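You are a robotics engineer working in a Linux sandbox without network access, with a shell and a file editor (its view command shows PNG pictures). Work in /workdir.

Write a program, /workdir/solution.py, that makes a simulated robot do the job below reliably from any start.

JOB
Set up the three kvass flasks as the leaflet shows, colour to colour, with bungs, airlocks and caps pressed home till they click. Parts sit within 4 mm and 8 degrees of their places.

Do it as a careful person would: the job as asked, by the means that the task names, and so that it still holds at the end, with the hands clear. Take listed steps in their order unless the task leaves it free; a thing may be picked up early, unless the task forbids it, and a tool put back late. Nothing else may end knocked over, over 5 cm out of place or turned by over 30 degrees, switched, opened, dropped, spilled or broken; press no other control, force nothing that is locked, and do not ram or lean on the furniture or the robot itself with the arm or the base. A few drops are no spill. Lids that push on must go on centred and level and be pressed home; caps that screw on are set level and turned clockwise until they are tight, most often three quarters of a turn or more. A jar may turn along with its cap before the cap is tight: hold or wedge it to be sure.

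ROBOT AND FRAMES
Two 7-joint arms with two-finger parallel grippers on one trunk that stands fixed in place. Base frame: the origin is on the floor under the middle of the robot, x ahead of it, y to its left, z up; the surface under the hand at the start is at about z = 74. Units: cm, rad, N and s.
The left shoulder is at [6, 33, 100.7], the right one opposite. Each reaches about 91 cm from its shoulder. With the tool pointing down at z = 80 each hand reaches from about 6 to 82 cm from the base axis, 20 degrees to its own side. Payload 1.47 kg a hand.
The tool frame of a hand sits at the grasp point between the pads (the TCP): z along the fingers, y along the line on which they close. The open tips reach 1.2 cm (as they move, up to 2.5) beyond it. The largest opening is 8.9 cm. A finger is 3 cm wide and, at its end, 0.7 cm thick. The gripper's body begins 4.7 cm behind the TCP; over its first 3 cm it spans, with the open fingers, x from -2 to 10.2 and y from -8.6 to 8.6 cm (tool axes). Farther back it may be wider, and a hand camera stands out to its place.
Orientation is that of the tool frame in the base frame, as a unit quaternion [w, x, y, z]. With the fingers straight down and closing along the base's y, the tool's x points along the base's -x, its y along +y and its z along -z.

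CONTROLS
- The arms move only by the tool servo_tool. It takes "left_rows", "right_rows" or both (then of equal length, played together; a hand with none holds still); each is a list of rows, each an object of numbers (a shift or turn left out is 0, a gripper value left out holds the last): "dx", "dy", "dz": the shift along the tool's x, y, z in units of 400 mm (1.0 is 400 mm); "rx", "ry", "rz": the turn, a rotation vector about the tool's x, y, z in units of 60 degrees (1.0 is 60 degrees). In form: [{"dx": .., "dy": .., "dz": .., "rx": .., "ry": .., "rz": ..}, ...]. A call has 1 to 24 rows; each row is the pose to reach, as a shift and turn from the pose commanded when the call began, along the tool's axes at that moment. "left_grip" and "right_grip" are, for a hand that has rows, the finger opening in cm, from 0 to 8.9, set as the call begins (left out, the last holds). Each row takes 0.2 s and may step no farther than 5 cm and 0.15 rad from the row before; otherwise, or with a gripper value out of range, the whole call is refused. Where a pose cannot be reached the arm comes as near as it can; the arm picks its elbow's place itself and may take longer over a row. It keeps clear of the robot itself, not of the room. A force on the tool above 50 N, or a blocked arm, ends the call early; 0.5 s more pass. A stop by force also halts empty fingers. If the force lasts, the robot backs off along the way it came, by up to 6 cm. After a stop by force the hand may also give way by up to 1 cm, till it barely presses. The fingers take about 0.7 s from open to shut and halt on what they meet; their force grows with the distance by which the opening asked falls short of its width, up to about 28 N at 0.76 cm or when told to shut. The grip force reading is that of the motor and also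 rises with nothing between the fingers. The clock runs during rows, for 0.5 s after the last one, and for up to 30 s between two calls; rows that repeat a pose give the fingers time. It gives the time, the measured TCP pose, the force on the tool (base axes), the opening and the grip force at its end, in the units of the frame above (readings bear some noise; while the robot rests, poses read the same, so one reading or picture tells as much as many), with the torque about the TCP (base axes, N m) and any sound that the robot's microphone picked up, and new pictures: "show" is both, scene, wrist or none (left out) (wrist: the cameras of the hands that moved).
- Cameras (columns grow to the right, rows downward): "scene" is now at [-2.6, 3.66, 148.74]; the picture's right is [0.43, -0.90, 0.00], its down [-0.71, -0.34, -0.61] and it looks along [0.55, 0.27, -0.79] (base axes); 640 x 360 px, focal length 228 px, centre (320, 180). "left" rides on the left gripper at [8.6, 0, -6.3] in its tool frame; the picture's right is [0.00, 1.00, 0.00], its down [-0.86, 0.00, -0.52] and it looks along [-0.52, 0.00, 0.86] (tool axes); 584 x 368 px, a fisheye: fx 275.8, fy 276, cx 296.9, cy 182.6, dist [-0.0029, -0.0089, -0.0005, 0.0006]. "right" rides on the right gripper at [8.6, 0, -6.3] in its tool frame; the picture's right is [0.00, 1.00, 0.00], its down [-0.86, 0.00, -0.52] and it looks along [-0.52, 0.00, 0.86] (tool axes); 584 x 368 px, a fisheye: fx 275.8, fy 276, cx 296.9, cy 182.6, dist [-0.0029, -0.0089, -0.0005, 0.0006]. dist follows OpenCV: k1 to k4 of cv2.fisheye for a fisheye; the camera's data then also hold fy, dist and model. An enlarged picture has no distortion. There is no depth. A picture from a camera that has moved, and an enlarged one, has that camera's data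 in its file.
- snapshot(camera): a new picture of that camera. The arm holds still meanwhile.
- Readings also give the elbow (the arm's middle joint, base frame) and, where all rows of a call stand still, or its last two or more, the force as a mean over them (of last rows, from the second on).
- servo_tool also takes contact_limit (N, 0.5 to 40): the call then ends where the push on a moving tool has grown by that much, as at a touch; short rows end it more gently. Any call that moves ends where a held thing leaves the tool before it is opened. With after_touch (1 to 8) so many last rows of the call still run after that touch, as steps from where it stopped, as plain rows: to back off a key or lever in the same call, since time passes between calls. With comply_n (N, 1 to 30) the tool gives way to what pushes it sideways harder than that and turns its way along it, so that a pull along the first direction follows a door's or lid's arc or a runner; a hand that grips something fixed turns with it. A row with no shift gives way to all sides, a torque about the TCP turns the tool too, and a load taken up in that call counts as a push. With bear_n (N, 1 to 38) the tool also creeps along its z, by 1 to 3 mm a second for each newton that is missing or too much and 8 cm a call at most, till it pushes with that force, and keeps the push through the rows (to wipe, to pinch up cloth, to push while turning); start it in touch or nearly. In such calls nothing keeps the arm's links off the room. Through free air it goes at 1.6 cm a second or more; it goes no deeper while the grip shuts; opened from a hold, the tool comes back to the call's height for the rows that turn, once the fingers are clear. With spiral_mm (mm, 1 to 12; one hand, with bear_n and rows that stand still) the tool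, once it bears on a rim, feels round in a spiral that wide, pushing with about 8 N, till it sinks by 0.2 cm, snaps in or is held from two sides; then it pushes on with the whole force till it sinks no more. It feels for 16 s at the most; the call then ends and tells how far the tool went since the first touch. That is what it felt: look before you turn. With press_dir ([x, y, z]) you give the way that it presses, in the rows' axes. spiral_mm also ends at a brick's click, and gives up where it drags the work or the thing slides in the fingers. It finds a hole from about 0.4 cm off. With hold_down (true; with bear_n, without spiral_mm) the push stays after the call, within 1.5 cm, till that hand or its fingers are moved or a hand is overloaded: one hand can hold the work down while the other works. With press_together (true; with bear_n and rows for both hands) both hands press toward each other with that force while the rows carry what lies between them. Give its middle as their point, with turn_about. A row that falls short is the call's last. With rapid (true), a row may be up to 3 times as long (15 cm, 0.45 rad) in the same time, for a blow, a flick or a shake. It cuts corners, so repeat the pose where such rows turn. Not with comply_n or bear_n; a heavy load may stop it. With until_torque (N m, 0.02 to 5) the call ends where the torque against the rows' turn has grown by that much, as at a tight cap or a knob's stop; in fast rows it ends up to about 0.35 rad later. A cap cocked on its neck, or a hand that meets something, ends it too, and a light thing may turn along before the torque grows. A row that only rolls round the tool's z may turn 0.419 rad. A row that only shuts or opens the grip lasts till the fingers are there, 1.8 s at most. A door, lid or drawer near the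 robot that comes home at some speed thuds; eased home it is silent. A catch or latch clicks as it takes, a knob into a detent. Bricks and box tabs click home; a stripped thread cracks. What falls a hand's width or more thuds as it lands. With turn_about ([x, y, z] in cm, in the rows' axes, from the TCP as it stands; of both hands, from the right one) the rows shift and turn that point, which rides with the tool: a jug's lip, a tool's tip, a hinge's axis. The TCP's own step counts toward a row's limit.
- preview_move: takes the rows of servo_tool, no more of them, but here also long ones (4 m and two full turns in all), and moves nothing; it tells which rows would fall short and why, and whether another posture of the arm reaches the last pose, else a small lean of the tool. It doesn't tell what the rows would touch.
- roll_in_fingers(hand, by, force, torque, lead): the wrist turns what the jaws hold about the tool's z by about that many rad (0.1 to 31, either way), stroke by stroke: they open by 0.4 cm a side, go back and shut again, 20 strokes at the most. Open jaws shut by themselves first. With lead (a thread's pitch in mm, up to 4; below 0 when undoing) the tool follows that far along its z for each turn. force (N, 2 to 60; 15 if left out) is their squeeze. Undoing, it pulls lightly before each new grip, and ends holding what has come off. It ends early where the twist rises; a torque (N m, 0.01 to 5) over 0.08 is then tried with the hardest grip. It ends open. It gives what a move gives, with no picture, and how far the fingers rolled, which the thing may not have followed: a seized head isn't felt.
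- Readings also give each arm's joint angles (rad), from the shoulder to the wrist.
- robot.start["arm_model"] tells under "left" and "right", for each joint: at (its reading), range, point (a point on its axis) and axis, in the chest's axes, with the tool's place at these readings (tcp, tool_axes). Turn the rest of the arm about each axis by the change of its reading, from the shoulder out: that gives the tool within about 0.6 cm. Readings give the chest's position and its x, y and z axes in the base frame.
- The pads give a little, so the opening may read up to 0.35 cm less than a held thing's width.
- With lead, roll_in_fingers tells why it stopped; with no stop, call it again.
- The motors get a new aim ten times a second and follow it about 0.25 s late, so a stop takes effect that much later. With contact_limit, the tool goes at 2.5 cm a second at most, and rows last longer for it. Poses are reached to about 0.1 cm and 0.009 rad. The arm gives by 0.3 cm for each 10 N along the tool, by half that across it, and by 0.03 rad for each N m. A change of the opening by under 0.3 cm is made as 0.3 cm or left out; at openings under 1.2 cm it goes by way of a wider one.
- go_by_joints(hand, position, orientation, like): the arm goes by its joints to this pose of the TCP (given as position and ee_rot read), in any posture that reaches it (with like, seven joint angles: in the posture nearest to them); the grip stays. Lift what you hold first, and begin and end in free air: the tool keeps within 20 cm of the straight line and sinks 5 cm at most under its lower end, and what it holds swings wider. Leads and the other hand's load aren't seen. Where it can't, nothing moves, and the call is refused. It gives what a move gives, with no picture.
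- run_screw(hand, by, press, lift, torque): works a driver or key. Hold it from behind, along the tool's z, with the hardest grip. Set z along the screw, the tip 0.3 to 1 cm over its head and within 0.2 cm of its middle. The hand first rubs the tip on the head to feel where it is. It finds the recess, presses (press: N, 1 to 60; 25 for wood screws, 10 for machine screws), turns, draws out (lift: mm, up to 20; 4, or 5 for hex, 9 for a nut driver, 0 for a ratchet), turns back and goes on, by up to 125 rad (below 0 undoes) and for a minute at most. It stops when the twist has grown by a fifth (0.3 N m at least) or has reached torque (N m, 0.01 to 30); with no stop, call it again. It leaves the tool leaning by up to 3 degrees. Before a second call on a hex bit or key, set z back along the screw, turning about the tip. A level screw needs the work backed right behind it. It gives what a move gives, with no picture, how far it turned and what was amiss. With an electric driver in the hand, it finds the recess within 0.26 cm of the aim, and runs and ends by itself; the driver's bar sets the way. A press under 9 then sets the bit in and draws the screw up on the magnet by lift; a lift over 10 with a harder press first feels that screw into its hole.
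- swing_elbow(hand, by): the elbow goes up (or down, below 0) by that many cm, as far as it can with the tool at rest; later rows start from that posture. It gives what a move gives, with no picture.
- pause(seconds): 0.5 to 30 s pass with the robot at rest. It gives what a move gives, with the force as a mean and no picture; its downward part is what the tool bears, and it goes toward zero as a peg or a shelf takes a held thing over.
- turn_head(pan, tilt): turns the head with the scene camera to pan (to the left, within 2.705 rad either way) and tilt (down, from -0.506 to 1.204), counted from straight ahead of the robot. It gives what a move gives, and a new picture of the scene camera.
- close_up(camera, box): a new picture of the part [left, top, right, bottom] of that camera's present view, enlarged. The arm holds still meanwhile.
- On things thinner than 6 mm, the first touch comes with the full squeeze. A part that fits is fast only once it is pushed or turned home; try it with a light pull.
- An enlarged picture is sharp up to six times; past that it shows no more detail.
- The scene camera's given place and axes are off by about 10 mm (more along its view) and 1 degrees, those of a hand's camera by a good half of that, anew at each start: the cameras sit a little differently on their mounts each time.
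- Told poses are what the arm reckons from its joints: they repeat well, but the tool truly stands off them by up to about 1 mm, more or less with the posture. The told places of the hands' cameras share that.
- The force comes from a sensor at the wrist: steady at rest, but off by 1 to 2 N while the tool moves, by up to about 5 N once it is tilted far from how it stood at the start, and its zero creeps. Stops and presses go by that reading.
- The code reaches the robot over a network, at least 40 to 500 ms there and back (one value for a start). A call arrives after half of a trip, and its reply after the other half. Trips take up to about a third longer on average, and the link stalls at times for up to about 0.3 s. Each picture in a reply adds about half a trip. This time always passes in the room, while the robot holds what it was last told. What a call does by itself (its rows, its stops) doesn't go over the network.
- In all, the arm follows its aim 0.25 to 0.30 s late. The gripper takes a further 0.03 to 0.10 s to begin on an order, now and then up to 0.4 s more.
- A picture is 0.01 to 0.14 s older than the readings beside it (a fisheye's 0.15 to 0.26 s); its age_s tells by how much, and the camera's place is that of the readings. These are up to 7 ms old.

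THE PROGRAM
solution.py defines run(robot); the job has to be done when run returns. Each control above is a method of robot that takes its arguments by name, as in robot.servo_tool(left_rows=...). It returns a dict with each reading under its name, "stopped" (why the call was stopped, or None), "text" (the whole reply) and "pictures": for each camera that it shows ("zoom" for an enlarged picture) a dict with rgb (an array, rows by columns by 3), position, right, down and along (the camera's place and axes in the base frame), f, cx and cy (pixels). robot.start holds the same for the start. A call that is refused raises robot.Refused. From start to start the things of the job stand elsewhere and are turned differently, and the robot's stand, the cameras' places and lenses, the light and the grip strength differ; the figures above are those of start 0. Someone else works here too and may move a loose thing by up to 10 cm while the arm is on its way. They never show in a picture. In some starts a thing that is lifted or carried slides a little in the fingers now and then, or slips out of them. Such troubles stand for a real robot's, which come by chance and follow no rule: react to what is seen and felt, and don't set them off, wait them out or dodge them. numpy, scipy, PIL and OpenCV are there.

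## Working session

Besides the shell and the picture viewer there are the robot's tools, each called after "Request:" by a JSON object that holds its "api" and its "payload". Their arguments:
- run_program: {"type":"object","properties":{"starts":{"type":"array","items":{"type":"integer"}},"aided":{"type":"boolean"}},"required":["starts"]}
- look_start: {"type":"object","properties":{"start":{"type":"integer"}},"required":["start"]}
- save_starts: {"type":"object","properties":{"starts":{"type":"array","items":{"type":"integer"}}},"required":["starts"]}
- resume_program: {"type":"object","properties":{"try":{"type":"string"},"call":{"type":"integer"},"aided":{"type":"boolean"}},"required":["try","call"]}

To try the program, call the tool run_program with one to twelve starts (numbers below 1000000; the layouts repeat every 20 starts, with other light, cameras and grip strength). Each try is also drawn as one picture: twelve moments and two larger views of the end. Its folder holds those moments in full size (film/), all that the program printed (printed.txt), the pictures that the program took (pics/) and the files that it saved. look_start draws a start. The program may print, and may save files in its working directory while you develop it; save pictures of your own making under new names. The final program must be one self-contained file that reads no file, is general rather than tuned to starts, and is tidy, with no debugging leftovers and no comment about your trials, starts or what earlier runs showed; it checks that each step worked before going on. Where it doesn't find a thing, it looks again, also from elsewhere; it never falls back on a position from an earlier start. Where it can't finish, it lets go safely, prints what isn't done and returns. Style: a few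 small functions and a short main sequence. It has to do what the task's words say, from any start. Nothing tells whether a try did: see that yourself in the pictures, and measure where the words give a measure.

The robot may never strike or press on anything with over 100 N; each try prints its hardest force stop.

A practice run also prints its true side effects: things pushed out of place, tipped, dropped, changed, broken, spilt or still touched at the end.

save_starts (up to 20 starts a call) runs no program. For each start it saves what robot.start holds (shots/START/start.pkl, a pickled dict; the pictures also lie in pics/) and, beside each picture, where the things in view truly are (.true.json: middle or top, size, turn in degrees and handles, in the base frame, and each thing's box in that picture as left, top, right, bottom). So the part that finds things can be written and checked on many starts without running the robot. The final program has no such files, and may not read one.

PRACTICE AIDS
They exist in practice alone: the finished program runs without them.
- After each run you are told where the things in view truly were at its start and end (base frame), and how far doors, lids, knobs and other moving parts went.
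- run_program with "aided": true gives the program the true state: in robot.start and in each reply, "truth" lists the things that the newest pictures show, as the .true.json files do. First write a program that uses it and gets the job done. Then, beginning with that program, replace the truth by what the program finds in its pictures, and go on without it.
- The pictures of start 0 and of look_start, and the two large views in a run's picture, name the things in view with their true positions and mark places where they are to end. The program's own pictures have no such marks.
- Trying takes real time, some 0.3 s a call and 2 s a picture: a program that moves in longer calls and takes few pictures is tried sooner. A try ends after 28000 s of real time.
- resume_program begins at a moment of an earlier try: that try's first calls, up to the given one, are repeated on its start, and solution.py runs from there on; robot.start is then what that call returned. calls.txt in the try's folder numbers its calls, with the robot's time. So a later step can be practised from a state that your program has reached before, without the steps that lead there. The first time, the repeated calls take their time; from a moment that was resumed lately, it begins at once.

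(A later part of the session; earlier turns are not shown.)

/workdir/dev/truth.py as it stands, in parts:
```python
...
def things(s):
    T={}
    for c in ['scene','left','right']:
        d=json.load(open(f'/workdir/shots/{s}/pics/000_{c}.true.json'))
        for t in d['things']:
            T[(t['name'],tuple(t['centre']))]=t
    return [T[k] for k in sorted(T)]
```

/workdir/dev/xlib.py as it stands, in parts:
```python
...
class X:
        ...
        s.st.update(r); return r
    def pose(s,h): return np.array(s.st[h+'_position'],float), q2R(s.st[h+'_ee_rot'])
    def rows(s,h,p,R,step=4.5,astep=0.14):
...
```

View /workdir/dev/m.png

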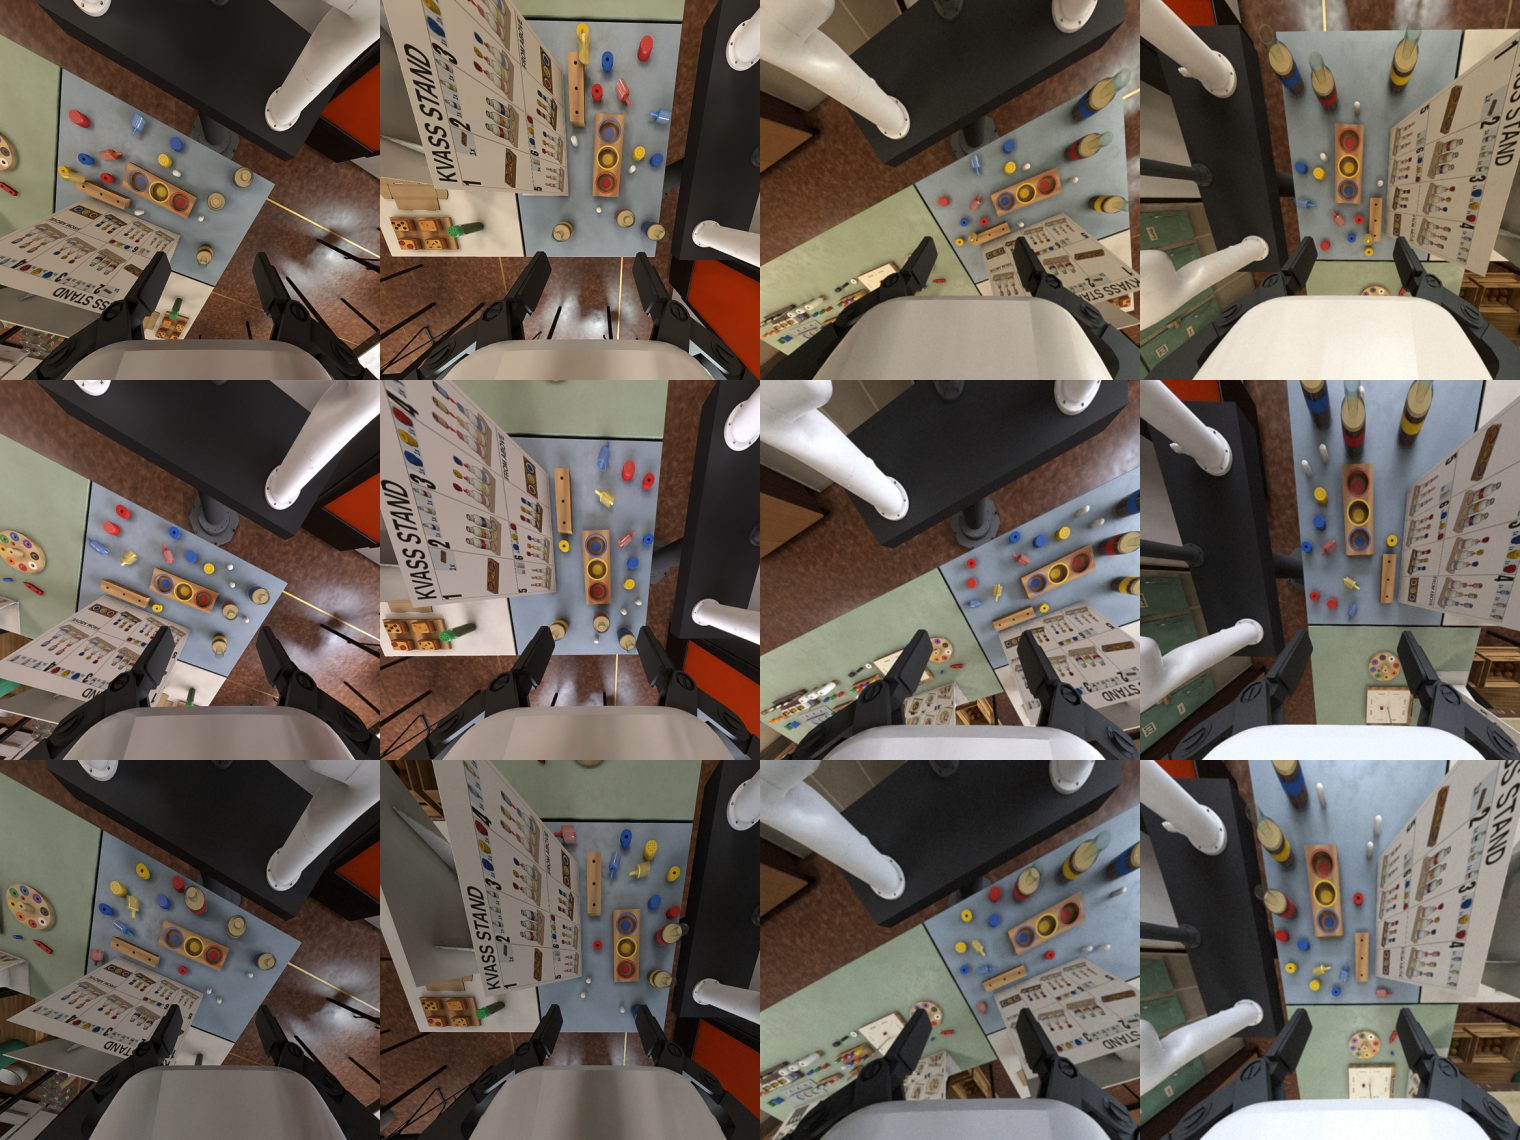

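```bash
cd /workdir; cat > dev/meas4.py <<'E'
import sys; sys.path.insert(0,'/workdir/dev')
from xlib import *
import cv2
def cam(r):
    p=r['pic']; return p['position'],np.array([p['right'],p['down'],p['along']]).T
def warp(r,P):
    p=r['pic']; c,R=cam(r); v=(P-c)@R; v[...,2]=np.maximum(v[...,2],1e-3)
    return cv2.remap(p['rgb'][...,::-1],(v[...,0]/v[...,2]*p['f']+p['cx']).astype('f4'),(v[...,1]/v[...,2]*p['f']+p['cy']).astype('f4'),cv2.INTER_LINEAR)
from scipy.optimize import minimize
tiles=[]
for s in [0,3,5,6,8,9]:
    D=pickle.load(open(f'runs/010_start{s}/rec.pkl','rb')); rec=D['rec']
    S=[t for t in D['start']['truth'] if 'stand' in t['name']][0]; c=np.array(S['centre'])
    a,b=np.meshgrid(np.arange(60,-60,-.25),np.arange(105,10,-.25))
    im=warp(rec[8] if s==5 else rec[2],np.stack([b,a,74+0*a],-1))
    for k in range(-60,60,10): cv2.line(im,((60-k)*4,0),((60-k)*4,999),(0,255,0) if k else (0,0,255))
    for k in range(10,105,10): cv2.line(im,(0,(105-k)*4),(999,(105-k)*4),(0,255,0) if k!=50 else (0,0,255))
    cv2.putText(im,str(s),(3,15),0,.6,(255,255,255),2); tiles.append(im)
    if s in(6,):
        A,B=rec[2],rec[8]
        def plane(x,u,v):
            n=np.array([np.cos(x[1]),np.sin(x[1]),0]); t=np.array([-n[1],n[0],0]); up=n*np.sin(x[2])+Z*np.cos(x[2])
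            return np.array([x[0],0,74])+u[...,None]*t+v[...,None]*up
        u,v=np.meshgrid(np.arange(12,-12,-.15),np.arange(30,3,-.15))
        def cost(x,sg):
            I=[cv2.GaussianBlur(warp(r,plane(x,u,v)).mean(2),(0,0),sg) for r in(A,B,rec[0])]; I=[i-cv2.GaussianBlur(i,(0,0),sg*5) for i in I]
            return -np.corrcoef(I[0].ravel(),I[1].ravel())[0,1]-.3*np.corrcoef(I[0].ravel(),I[2].ravel())[0,1]
        best=min(([x0,y,l] for x0 in np.arange(60,72,1.) for y in(-.06,0,.06) for l in np.arange(0,.6,.08)),key=lambda x:cost(x,4))
        x=minimize(cost,best,args=(1.5,),method='Nelder-Mead').x; print(x,np.degrees(x[1:]),cost(x,1.5))
        u,v=np.meshgrid(np.arange(35,-35,-.15),np.arange(45,-5,-.15)); L=[warp(r,plane(x,u,v)) for r in (A,B,rec[0])]
        for im in L:
            for k in range(-30,35,10): cv2.line(im,(int((35-k)/.15),0),(int((35-k)/.15),999),(0,255,0) if k else (0,0,255))
            for k in range(0,45,10): cv2.line(im,(0,int((45-k)/.15)),(999,int((45-k)/.15)),(0,255,0))
L=np.hstack(L); T=np.vstack([np.hstack(tiles[:3]),np.hstack(tiles[3:])])
cv2.imwrite('dev/m.png',np.vstack([T,np.pad(L,((0,0),(0,T.shape[1]-L.shape[1]),(0,0)))]))
E
python3 dev/meas4.py
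```

```text
[6.43766090e+01 5.26466718e-02 5.25274542e-01] [ 3.0164321  30.09601437] -0.6139279474460639
```

View /workdir/dev/m.png

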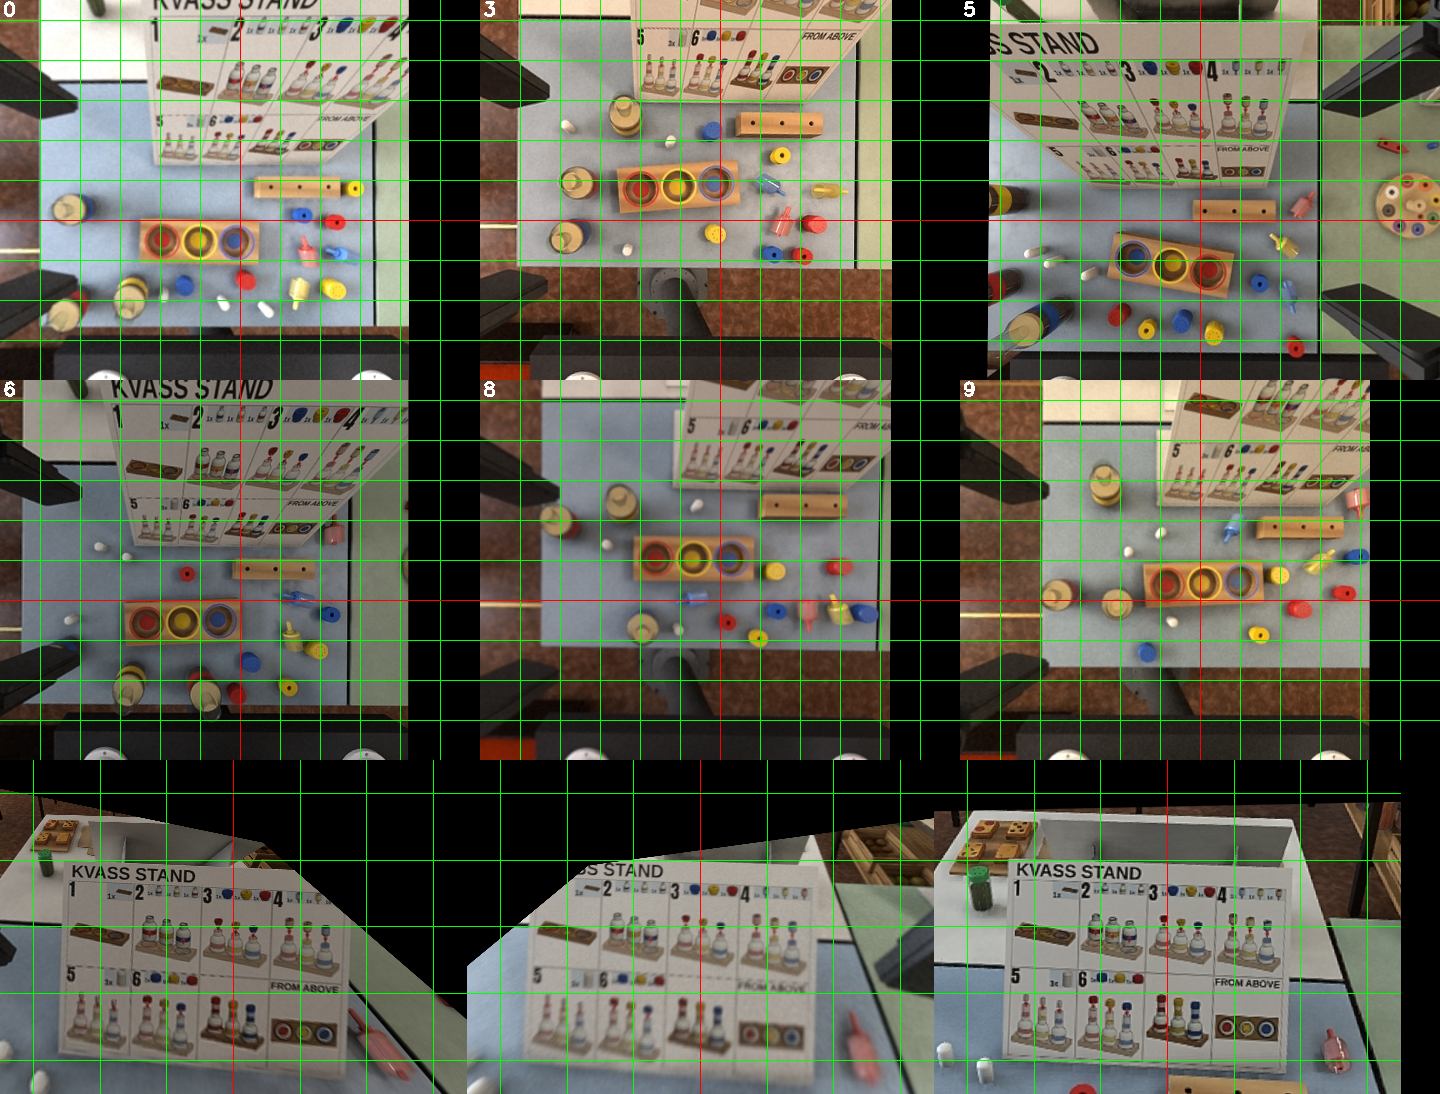

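```bash
cd /workdir && ls && ls dev runs && cat dev/xlib.py && cat dev/mk.sh dev/mont.py dev/truth.py dev/fk.py
```

```text
dev
pics
runs
shots
solution.py
start0
dev:
cal1.py
cal2.py
e1.py
e2.py
e3.py
e4.py
e5.py
e6.py
fk.py
layouts.png
m.png
m2.png
meas1.py
meas2.py
meas3.py
meas4.py
mk.sh
mont.py
scenes.png
truth.py
xlib.py

runs:
002_start1
003_start1
004_start0
005_start0
006_start0
007_start0
008_start0
009_start0
010_start0
010_start1
010_start2
010_start3
010_start4
010_start5
010_start6
010_start7
010_start8
010_start9
import numpy as np, pickle, json
from scipy.spatial.transform import Rotation as Rot
Z=np.array([0,0,1.])
def unit(v): v=np.asarray(v,float); return v/np.linalg.norm(v)
def q2R(q): return Rot.from_quat([q[1],q[2],q[3],q[0]]).as_matrix()
def R2q(R): q=Rot.from_matrix(R).as_quat(); return [float(q[3]),float(q[0]),float(q[1]),float(q[2])]
def down(yaw=0,pitch=0):
    return Rot.from_euler('z',yaw,degrees=True).as_matrix()@Rot.from_euler('y',-pitch,degrees=True).as_matrix()@np.diag([-1.,1,-1])
class X:
    def __init__(s,robot):
        s.r=robot; s.st=dict(robot.start); s.log=[]
    def upd(s,r):
        s.st.update(r); return r
    def pose(s,h): return np.array(s.st[h+'_position'],float), q2R(s.st[h+'_ee_rot'])
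    def rows(s,h,p,R,step=4.5,astep=0.14):
        p0,R0=s.pose(h)
        d=R0.T@(np.asarray(p,float)-p0); w=Rot.from_matrix(R0.T@R).as_rotvec()
        n=max(1,int(np.ceil(max(np.linalg.norm(d)/step,np.linalg.norm(w)/astep))))
        return [dict(zip(['dx','dy','dz','rx','ry','rz'],map(float,np.r_[d*k/n/40,w*k/n/(np.pi/3)]))) for k in range(1,n+1)]
    def move(s,h,p=None,R=None,grip=None,step=4.5,hold=0,say=False,**kw):
        p0,R0=s.pose(h)
        p=p0 if p is None else p; R=R0 if R is None else R
        for it in range(6):
            rows=s.rows(h,p,R,step); last=len(rows)+hold<=24
            rows=(rows+[rows[-1]]*hold)[:24]
            a={h+'_rows':rows}
            if grip is not None: a[h+'_grip']=grip
            r=s.upd(s.r.servo_tool(**a,**kw))
            if last or r['stopped']: break
        if say or r['stopped']: s.say(h,r)
        return r
    def say(s,h,r):
        std=[l for l in r['text'].split('\n') if not l.startswith(('left_','right_','chest','head','clock'))]
        print(f"t={r.get('clock')} {h} p={r.get(h+'_position')} F={r.get(h+'_force')} T={r.get(h+'_wrist_torque')} gap={r.get(h+'_finger_gap')} gf={r.get(h+'_finger_force')} stopped={r['stopped']} {std}")
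    def cam(s,h):
        p,R=s.pose(h)
        return p+R@[8.6,0,-6.3], R@np.array([[0,1,0],[-.8549,0,-.5187],[-.5187,0,.8549]]).T
    def pix(s,h,P):
        c,Rc=s.cam(h); v=Rc.T@(np.asarray(P,float)-c)
        pic=s.r.start['pictures'][h] if h in s.r.start.get('pictures',{}) else dict(f=275.8,cx=296.9,cy=182.6)
        r=np.hypot(v[0],v[1]); th=np.arctan2(r,v[2])
        return np.array([pic['cx'],pic['cy']])+pic['f']*th*v[:2]/max(r,1e-9), np.linalg.norm(v)
    def zoom(s,h,P,size):
        uv,d=s.pix(h,P); hh=max(31,276*size/2/d); w=hh*584/368
        box=[int(max(0,uv[0]-w)),int(max(0,uv[1]-hh)),int(min(584,uv[0]+w)),int(min(368,uv[1]+hh))]
        r=s.r.close_up(camera=h,box=box); return r
    def view(s,h,P,yaw,pitch,dist,grip=None):
        R=down(yaw,pitch); al=R@[-.5187,0,.8549]
        up=R@[.8549,0,.5187]
        d=unit(al+0.25*up)
        return s.move(h,np.asarray(P,float)-d*dist-R@[8.6,0,-6.3],R,grip)
    def truth(s,name):
        t=s.st['truth']; t=t['things'] if isinstance(t,dict) else t
        return [a for a in t if a['name']==name]
#!/bin/bash
cat /workdir/dev/xlib.py $1 > /workdir/solution.py
import sys,cv2,numpy as np
# mont.py out cols size files...
out=sys.argv[1]; cols=int(sys.argv[2]); S=int(sys.argv[3]); fs=sys.argv[4:]
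ims=[]
for f in fs:
    im=cv2.imread(f); k=S/im.shape[1]; im=cv2.resize(im,None,fx=k,fy=k,interpolation=cv2.INTER_AREA if k<1 else cv2.INTER_CUBIC)
    cv2.putText(im,'/'.join(f.split('/')[-3:]).replace('/pics/',' ')[:-4],(3,12),0,0.4,(0,255,0),1); ims.append(im)
rows=[]
for i in range(0,len(ims),cols):
    r=ims[i:i+cols]; H=max(a.shape[0] for a in r)
    r=[np.pad(a,((0,H-a.shape[0]),(0,0),(0,0))) for a in r]
    r=np.hstack(r); rows.append(np.pad(r,((0,0),(0,max(0,cols*S-r.shape[1])),(0,0)))[:,:cols*S])
cv2.imwrite(out,np.vstack(rows))
import json, pickle, numpy as np
def things(s):
    T={}
    for c in ['scene','left','right']:
        d=json.load(open(f'/workdir/shots/{s}/pics/000_{c}.true.json'))
        for t in d['things']:
            T[(t['name'],tuple(t['centre']))]=t
    return [T[k] for k in sorted(T)]
import sys; sys.path.insert(0,'/workdir/dev')
from xlib import *
d=pickle.load(open('/workdir/shots/0/start.pkl','rb'))
def fk(h,q):
    m=d['arm_model'][h]; R=np.eye(3); t=np.zeros(3); pts=[]
    for a,p,ax,v in zip(m['at'],m['point'],m['axis'],q):
        pts.append(R@p+t)
        Q=Rot.from_rotvec(unit(ax)*(v-a)).as_matrix(); t=t+R@(p-Q@p); R=R@Q
    c=np.array(d['chest position'])
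    return R@m['tcp']+t+c, R@np.array(m['tool_axes']).T, np.array(pts)+c
if __name__=='__main__':
    for r in pickle.load(open(sys.argv[1],'rb')):
        p,R,_=fk(r['h'],r['j']); print(r['h'],np.round(p-r['p'],2),np.round(Rot.from_matrix(R@q2R(r['q']).T).as_rotvec(),3))
    for h in['left','right']:
        print(np.round(fk(h,np.zeros(7))[2],2),np.round(fk(h,np.zeros(7))[0],2),np.round(fk(h,np.zeros(7))[1],2))
```

```bash
cd /workdir && cat dev/e5.py 2>/dev/null | head -150; cat dev/e6.py; cat dev/cal2.py
```

```text
def run(robot):
    x=X(robot); rec=[]
    def where(name,h='right'):
        t=x.truth(name)
        return t[0] if t else None
    def look(h): x.upd(robot.snapshot(camera=h))
    def brief(h,r,name=None):
        ex=[l[:150] for l in r['text'].split('\n') if not l.startswith(('left_','right_','chest','head','clock','left joints','right joints'))]
        print(f"  t={r['clock']} p={r[h+'_position']} F={r[h+'_force']} gap={r[h+'_finger_gap']} gf={r[h+'_finger_force']} {ex}", [(t['centre'],t['tilt']) for t in x.truth(name)] if name else '')
    def bear(h,name,F,n=5,**kw):
        p,R=x.pose(h); d=R.T@[0,0,-1.]
        r=x.upd(robot.servo_tool(**{h+'_rows':[dict(dx=0)]*n},bear_n=F,press_dir=[float(v) for v in d],**kw)); print('bear',F,kw,end=''); brief(h,r,name); return r
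    def shot(h,tag,P,size):
        r=x.zoom(h,P,size); x.st['truth']=r['truth']; rec.append(dict(h=h,tag=tag,pic=r['pictures']['zoom'],st={k:v for k,v in x.st.items() if k not in('pictures','arm_model')},truth=r['truth']))
    def pick(h,name,R,z,gap=6,grip=0,off=(0,0),near=None):
        look(h); P=where(name)['centre'] if near is None else near
        near=lambda P:min((t['centre'] for t in x.truth(name)),key=lambda c:np.linalg.norm(np.subtract(c,P)))
        for k in range(3):
            x.move(h,[P[0]+off[0],P[1]+off[1],z+7],R,grip=gap); look(h); P=near(P)
            x.move(h,[P[0]+off[0],P[1]+off[1],z+7]); x.move(h,[P[0]+off[0],P[1]+off[1],z],hold=1)
            Q=near(P)
            if np.linalg.norm(np.subtract(P,Q))<.3: break
            print('moved',P,Q); P=Q; x.move(h,x.pose(h)[0]+[0,0,7])
        print('pick',name,end=''); brief(h,x.move(h,grip=grip,hold=4),name)
    W=np.array([45.12,10.32])
    x.move('right',[35,-35,105])
    h='left'; n='yellow kvass flask'
    pick(h,n,down(30),86.3)
    x.move(h,x.pose(h)[0]+[0,0,5]); x.move(h,[*W,91.3],hold=2)
    brief(h,x.move(h,[*W,87],contact_limit=3),n)
    x.move(h,grip=6,hold=4)
    x.move(h,[*W,98])
    x.move(h,[30,55,110],down(30))
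    h='right'; n='yellow bung'; x.move(h,[50,-25,100],down(-40))
    pick(h,n,down(-40),77.7)
    x.move(h,x.pose(h)[0]+[0,0,17]); brief(h,x.move(h,[*W,94],hold=2),n); shot(h,'bung over flask',[*W,89],9)
    brief(h,x.move(h,[*W,91.2],hold=2),n)
    brief(h,x.move(h,[*W,89],contact_limit=2),n)
    for F in [4,8,12,16,20,25,30,35]: bear(h,n,F,4)
    brief(h,x.move(h,x.pose(h)[0]+[0,0,1]),n)
    brief(h,x.move(h,grip=6,hold=4),n)
    x.move(h,[*W,98]); shot(h,'bung in flask',[*W,88],7)
    B=np.array(where(n)['centre']); print('bung',B); W=B[:2]
    n='yellow airlock'; u=np.array([np.cos(np.radians(-12)),np.sin(np.radians(-12))])
    x.move(h,[36,-14,100],down(-12))
    pick(h,n,down(-12,-45),76.95,off=u*(1.0+1.15),gap=5.5)
    x.move(h,x.pose(h)[0]+[0,0,20]); x.move(h,[40,0,100],down(0,45))
    T=W-[1.15,0]
    brief(h,x.move(h,[*T,B[2]+1.2+4.8+1.15+2],hold=2),n); shot(h,'airlock over bung',[*W,B[2]+4],11)
    A=np.array(where(n)['centre']); T=x.pose(h)[0][:2]+W-A[:2]; print('corr',W-A[:2])
    brief(h,x.move(h,[*T,x.pose(h)[0][2]-1],hold=2),n)
    brief(h,x.move(h,[*T,x.pose(h)[0][2]-4],contact_limit=2),n)
    for F in [4,8,12,16,20,25,30,35]: bear(h,n,F,4)
    brief(h,x.move(h,x.pose(h)[0]+[0,0,1]),n)
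    brief(h,x.move(h,grip=6,hold=4),n)
    x.move(h,x.pose(h)[0]+[-4,0,5]); shot(h,'airlock in bung',[*W,B[2]+3],9)
    x.move(h,[*W,104],down(-20));  shot(h,'airlock in bung',[*W,B[2]+4],9)
    A=np.array(where(n)['centre']); print('airlock',A); W=A[:2]; top=A[2]+3.8
    n='float bell'
    x.move(h,[32,3,100],down(0))
    pick(h,n,down(0),78.8,gap=4.5,near=[30,4.3,75.7])
    x.move(h,x.pose(h)[0]+[0,0,24]); brief(h,x.move(h,[*W,top+4.8+3],hold=2),n);  shot(h,'bell over',[*W,top+1],9)
    brief(h,x.move(h,[*W,top+4.8+.5],hold=2),n)
    brief(h,x.move(h,[*W,top+2.3],contact_limit=2),n)
    brief(h,x.move(h,grip=3.5,hold=4),n)
    x.move(h,[*W,104]);  shot(h,'bell in',[*W,top-2],9)
    n='yellow dust cap'
    x.move(h,[33,-22,102],down(-20))
    pick(h,n,down(-20),77.6,gap=6.5)
    x.move(h,x.pose(h)[0]+[0,0,24]); brief(h,x.move(h,[*W,top+3.6+3],hold=2),n);  shot(h,'cap over',[*W,top+1],9)
    brief(h,x.move(h,[*W,top+3.6+1],hold=2),n)
    brief(h,x.move(h,[*W,top],contact_limit=2),n)
    for F in [4,8,12,16,20,25,30,35]: bear(h,n,F,4)
    brief(h,x.move(h,x.pose(h)[0]+[0,0,1]),n)
    brief(h,x.move(h,grip=6.5,hold=4),n)
    x.move(h,[*W,104]);  shot(h,'cap on',[*W,top-2],9)
    pickle.dump(rec,open('rec.pkl','wb'))
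def run(robot):
    x=X(robot); rec=[]
    S=np.array(x.truth('flask stand')[0]['centre'])
    def keep(h,tag,r):
        pic=r['pictures'].get('zoom') or r['pictures'][h]
        rec.append(dict(h=h,tag=tag,pic=pic,st={k:v for k,v in x.st.items() if k not in('pictures','arm_model','truth')},truth=r['truth']))
    def turn(h,y0,y1,p,pitch):
        n=int(abs(y1-y0)//100)+1; p0=x.pose(h)[0]
        for k in range(1,n+1): r=x.move(h,p0+(np.array(p)-p0)*k/n,down(y0+(y1-y0)*k/n,pitch))
        if np.linalg.norm(x.pose(h)[0]-p)>.5: x.say(h,r)
    for h,s in(('left',1),('right',-1)):
        x.move(h,x.pose(h)[0]*[1,1,0]+[0,0,112]); turn(h,0,s*60,[28,s*52,112],0)
        r=x.upd(robot.swing_elbow(hand=h,by=30)); print(h,r[h+'_joint angles'],r[h+'_elbow'],r['clock'])
    x.upd(robot.turn_head(pan=0.1,tilt=0.9))
    keep('scene','scene',robot.close_up(camera='scene',box=[170,40,470,290]))
    for h,s in(('left',1),('right',-1)):
        y0=s*60
        for p,yaw,pitch in [([48,s*22+5,112],s*25,-15),([56,s*20+5,110],s*90,-20)]:
            turn(h,y0,yaw,p,pitch); y0=yaw
            keep(h,'survey',robot.close_up(camera=h,box=[50,0,534,300]))
        for yaw,pitch,z in [(s*150,0,104),(s*90,-10,104),(s*20,10,104),(s*20,-15,106)]:
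            R=down(yaw,pitch); d=unit(R@[-.5187,0,.8549]+.25*(R@[.8549,0,.5187])); c=R@[8.6,0,-6.3]
            p=S-c-d*(S[2]-c[2]-z)/d[2]
            turn(h,y0,yaw,p,pitch); y0=yaw
            keep(h,'stand',x.zoom(h,S,20))
            print(h,yaw,pitch,x.st[h+'_joint angles'])
        turn(h,y0,s*60,[28,s*52,112],0)
    pickle.dump(dict(rec=rec,start={k:v for k,v in robot.start.items()}),open('rec.pkl','wb'))
import sys; sys.path.insert(0,'/workdir/dev')
from xlib import *
import cv2
from scipy.optimize import least_squares
rec=pickle.load(open(sys.argv[1],'rb'))
for h in['right','left']:
    obs=[]
    for r in rec:
        if r['h']!=h: continue
        p=r['pic']; R=q2R(r['q']); Rc=np.array([p['right'],p['down'],p['along']]).T
        p=dict(p); p['position']=np.array(r['p'])+R@[8.6,0,-6.3]; Rc=R@np.array([[0,1,0],[-.8549,0,-.5187],[-.5187,0,.8549]]).T
        if r['tag']!='cap': continue
        im=p['rgb'].astype(float); red=(im[...,0]>1.8*im[...,1])&(im[...,0]>40)
        n,l,st,c=cv2.connectedComponentsWithStats((~red).astype(np.uint8))
        d=[c[i] for i in range(1,n) if 25<st[i,4]<500 and st[i,4]>0.6*st[i,2]*st[i,3]]
        pass
        if len(d)==8: obs.append((p,Rc,np.array(d)))
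    def res(x,full=False):
        out=[]
        for p,Rc,d in obs:
            c=p['position']+Rc@x[3:6]; R=Rc@Rot.from_rotvec(x[6:9]).as_matrix()
            ray=np.c_[(d-[p['cx'],p['cy']]+x[10]*0)/p['f'],np.ones(8)]@R.T
            P=c+ray*((x[2]-c[2])/ray[:,2])[:,None]
            m=P.mean(0)[:2]; out.append(np.r_[m-x[:2],3*(np.linalg.norm(P[:,:2]-m,axis=1).mean()-x[9])])
        out=np.array(out)
        return out if full else np.r_[out.ravel(),x[3:6]*0.01,x[6:9]*.3,x[10]]
    s=least_squares(res,np.r_[35.3,-1.3,76.4,np.zeros(6),1.1,0]); print(np.round(s.x,4)); print(np.round(res(s.x,True),3))
```

```bash
cd /workdir && ls runs/010_start0 runs/010_start0/pics runs/009_start0/pics && cat dev/truth.py >/dev/null && python3 - <<'E'
import sys; sys.path.insert(0,'dev')
from truth import *
for t in things(0): print(t)
import pickle
d=pickle.load(open('shots/0/start.pkl','rb'))
print(d.keys())
print(d['arm_model']['right'])
print({k:v for k,v in d['pictures']['right'].items() if k!='rgb'})
E
```

```text
runs/009_start0/pics:
000_left.json
000_left.png
000_right.json
000_right.png
000_scene.json
000_scene.png
002_left.json
002_left.png
004_left.json
004_left.png
019_right.json
019_right.png
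021_right.json
021_right.png
028_zoom.json
028_zoom.png
046_zoom.json
046_zoom.png
048_right.json
048_right.png
051_right.json
051_right.png
059_zoom.json
059_zoom.png
077_zoom.json
077_zoom.png
079_zoom.json
079_zoom.png
082_right.json
082_right.png
084_right.json
084_right.png
091_zoom.json
091_zoom.png
097_zoom.json
097_zoom.png
100_right.json
100_right.png
102_right.json
102_right.png
109_zoom.json
109_zoom.png
126_zoom.json
126_zoom.png

runs/010_start0:
calls.txt
film
film.png
pics
printed.txt
rec.pkl
solution.py

runs/010_start0/pics:
000_left.json
000_left.png
000_right.json
000_right.png
000_scene.json
000_scene.png
009_scene.json
009_scene.png
010_zoom.json
010_zoom.png
012_zoom.json
012_zoom.png
015_zoom.json
015_zoom.png
017_zoom.json
017_zoom.png
020_zoom.json
020_zoom.png
022_zoom.json
022_zoom.png
025_zoom.json
025_zoom.png
029_zoom.json
029_zoom.png
031_zoom.json
031_zoom.png
034_zoom.json
034_zoom.png
036_zoom.json
036_zoom.png
039_zoom.json
039_zoom.png
041_zoom.json
041_zoom.png
{'name': 'blue airlock', 'centre': [41.7, -24.2, 75.8], 'size': [3.6, 3.6, 7.6], 'yaw': -19.0, 'tilt': 90, 'foot_top_z': [73.6, 77.9], 'box': [167, 97, 214, 130]}
{'name': 'blue bung', 'centre': [51.2, -14.9, 75.2], 'size': [3.8, 3.8, 2.4], 'yaw': 122.0, 'tilt': 0, 'foot_top_z': [74.0, 76.4], 'box': [241, 156, 265, 180]}
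{'name': 'blue dust cap', 'centre': [34.0, 13.6, 75.2], 'size': [4.3, 4.3, 2.4], 'yaw': 6.0, 'tilt': 0, 'foot_top_z': [74.0, 76.4], 'box': [418, 52, 452, 85]}
{'name': 'blue kvass flask', 'centre': [53.1, 38.6, 79.9], 'size': [7.0, 7.0, 11.8], 'yaw': -135.0, 'tilt': 0, 'foot_top_z': [74.0, 85.8], 'box': [500, 159, 550, 218]}
{'name': 'flask stand', 'centre': [45.1, 10.3, 75.4], 'size': [28.0, 10.4, 2.9], 'yaw': -91.0, 'tilt': 0, 'foot_top_z': [74.0, 76.9], 'box': [320, 96, 491, 170]}
{'name': 'float bell', 'centre': [28.4, -6.0, 75.7], 'size': [2.1, 2.1, 3.4], 'yaw': 76.0, 'tilt': 0, 'foot_top_z': [74.0, 77.4], 'box': [300, 13, 317, 29]}
{'name': 'float bell', 'centre': [30.0, 4.3, 75.7], 'size': [2.1, 2.1, 3.4], 'yaw': 96.0, 'tilt': 0, 'foot_top_z': [74.0, 77.4], 'box': [370, 27, 392, 45]}
{'name': 'float bell', 'centre': [32.0, 18.7, 75.7], 'size': [2.1, 2.1, 3.4], 'yaw': 84.0, 'tilt': 0, 'foot_top_z': [74.0, 77.4], 'box': [453, 53, 476, 71]}
{'name': 'red airlock', 'centre': [42.4, -16.0, 75.8], 'size': [3.6, 3.6, 7.6], 'yaw': -76.0, 'tilt': 90, 'foot_top_z': [73.6, 77.9], 'box': [222, 92, 255, 140]}
{'name': 'red bung', 'centre': [49.5, -22.8, 75.2], 'size': [3.8, 3.8, 2.4], 'yaw': 33.0, 'tilt': 0, 'foot_top_z': [74.0, 76.4], 'box': [194, 148, 218, 173]}
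{'name': 'red dust cap', 'centre': [35.3, -1.3, 75.2], 'size': [4.3, 4.3, 2.4], 'yaw': 175.0, 'tilt': 0, 'foot_top_z': [74.0, 76.4], 'box': [325, 53, 358, 84]}
{'name': 'red kvass flask', 'centre': [30.6, 39.8, 79.9], 'size': [7.0, 7.0, 11.8], 'yaw': 5.0, 'tilt': 0, 'foot_top_z': [74.0, 85.8], 'box': [524, 47, 592, 114]}
{'name': 'yellow airlock', 'centre': [32.3, -13.7, 75.8], 'size': [3.6, 3.6, 7.6], 'yaw': -102.0, 'tilt': 90, 'foot_top_z': [73.6, 77.9], 'box': [237, 22, 268, 77]}
{'name': 'yellow bung', 'centre': [57.6, -27.2, 75.2], 'size': [3.8, 3.8, 2.4], 'yaw': 118.0, 'tilt': 0, 'foot_top_z': [74.0, 76.4], 'box': [180, 189, 202, 210]}
{'name': 'yellow dust cap', 'centre': [33.2, -22.7, 75.2], 'size': [4.3, 4.3, 2.4], 'yaw': -3.0, 'tilt': 0, 'foot_top_z': [74.0, 76.4], 'box': [177, 44, 212, 76]}
{'name': 'yellow kvass flask', 'centre': [33.4, 26.0, 79.9], 'size': [7.0, 7.0, 11.8], 'yaw': 164.0, 'tilt': 0, 'foot_top_z': [74.0, 85.8], 'box': [472, 49, 548, 113]}
dict_keys(['stopped', 'text', 'clock', 'left_position', 'left_ee_rot', 'left_force', 'left_wrist_torque', 'left_finger_gap', 'left_finger_force', 'left_joint angles', 'left_elbow', 'right_position', 'right_ee_rot', 'right_force', 'right_wrist_torque', 'right_finger_gap', 'right_finger_force', 'right_joint angles', 'right_elbow', 'chest position', 'chest axes', 'head pan, tilt', 'pictures', 'arm_model'])
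{'at': [0.71367, -0.21869, -0.03979, 1.91777, -0.0082, 1.44077, -2.4644], 'range': [[-3.05433, 3.05433], [-2.02458, 2.05949], [-3.05433, 3.05433], [-0.05236, 3.15905], [-3.05433, 3.05433], [-1.65806, 3.10669], [-3.05433, 3.05433]], 'point': [[6.0, -33.0, 0.0], [6.0, -33.0, 0.0], [1.19, -37.16, 28.6], [5.2, -33.97, 29.74], [32.51, -12.14, 33.04], [32.51, -12.14, 33.04], [38.45, -7.38, 23.35]], 'axis': [[0.0, 0.0, 1.0], [-0.6547, 0.7559, 0.0], [-0.164, -0.1421, 0.9762], [-0.6248, 0.7807, 0.0086], [0.7736, 0.6206, -0.1281], [-0.6257, 0.7801, 0.0004], [0.0009, 0.0013, -1.0]], 'slides': [False, False, False, False, False, False, False], 'tcp': [38.47, -7.36, 8.37], 'tool_axes': [[-1.0, 0.0011, -0.0009], [0.0011, 1.0, 0.0013], [0.0009, 0.0013, -1.0]]}
{'position': array([ 29.83,  -7.49, 115.37]), 'right': array([ 1.8e-03,  1.0e+00, -5.0e-04]), 'down': array([ 0.8544, -0.0013,  0.5198]), 'along': array([ 0.5198, -0.0014, -0.8544]), 'f': 275.8, 'cx': 296.9, 'cy': 182.6, 'fy': 276.0, 'dist': array([-0.0029, -0.0089, -0.0005,  0.0006]), 'model': 'fisheye', 'age_s': 0.177}
```

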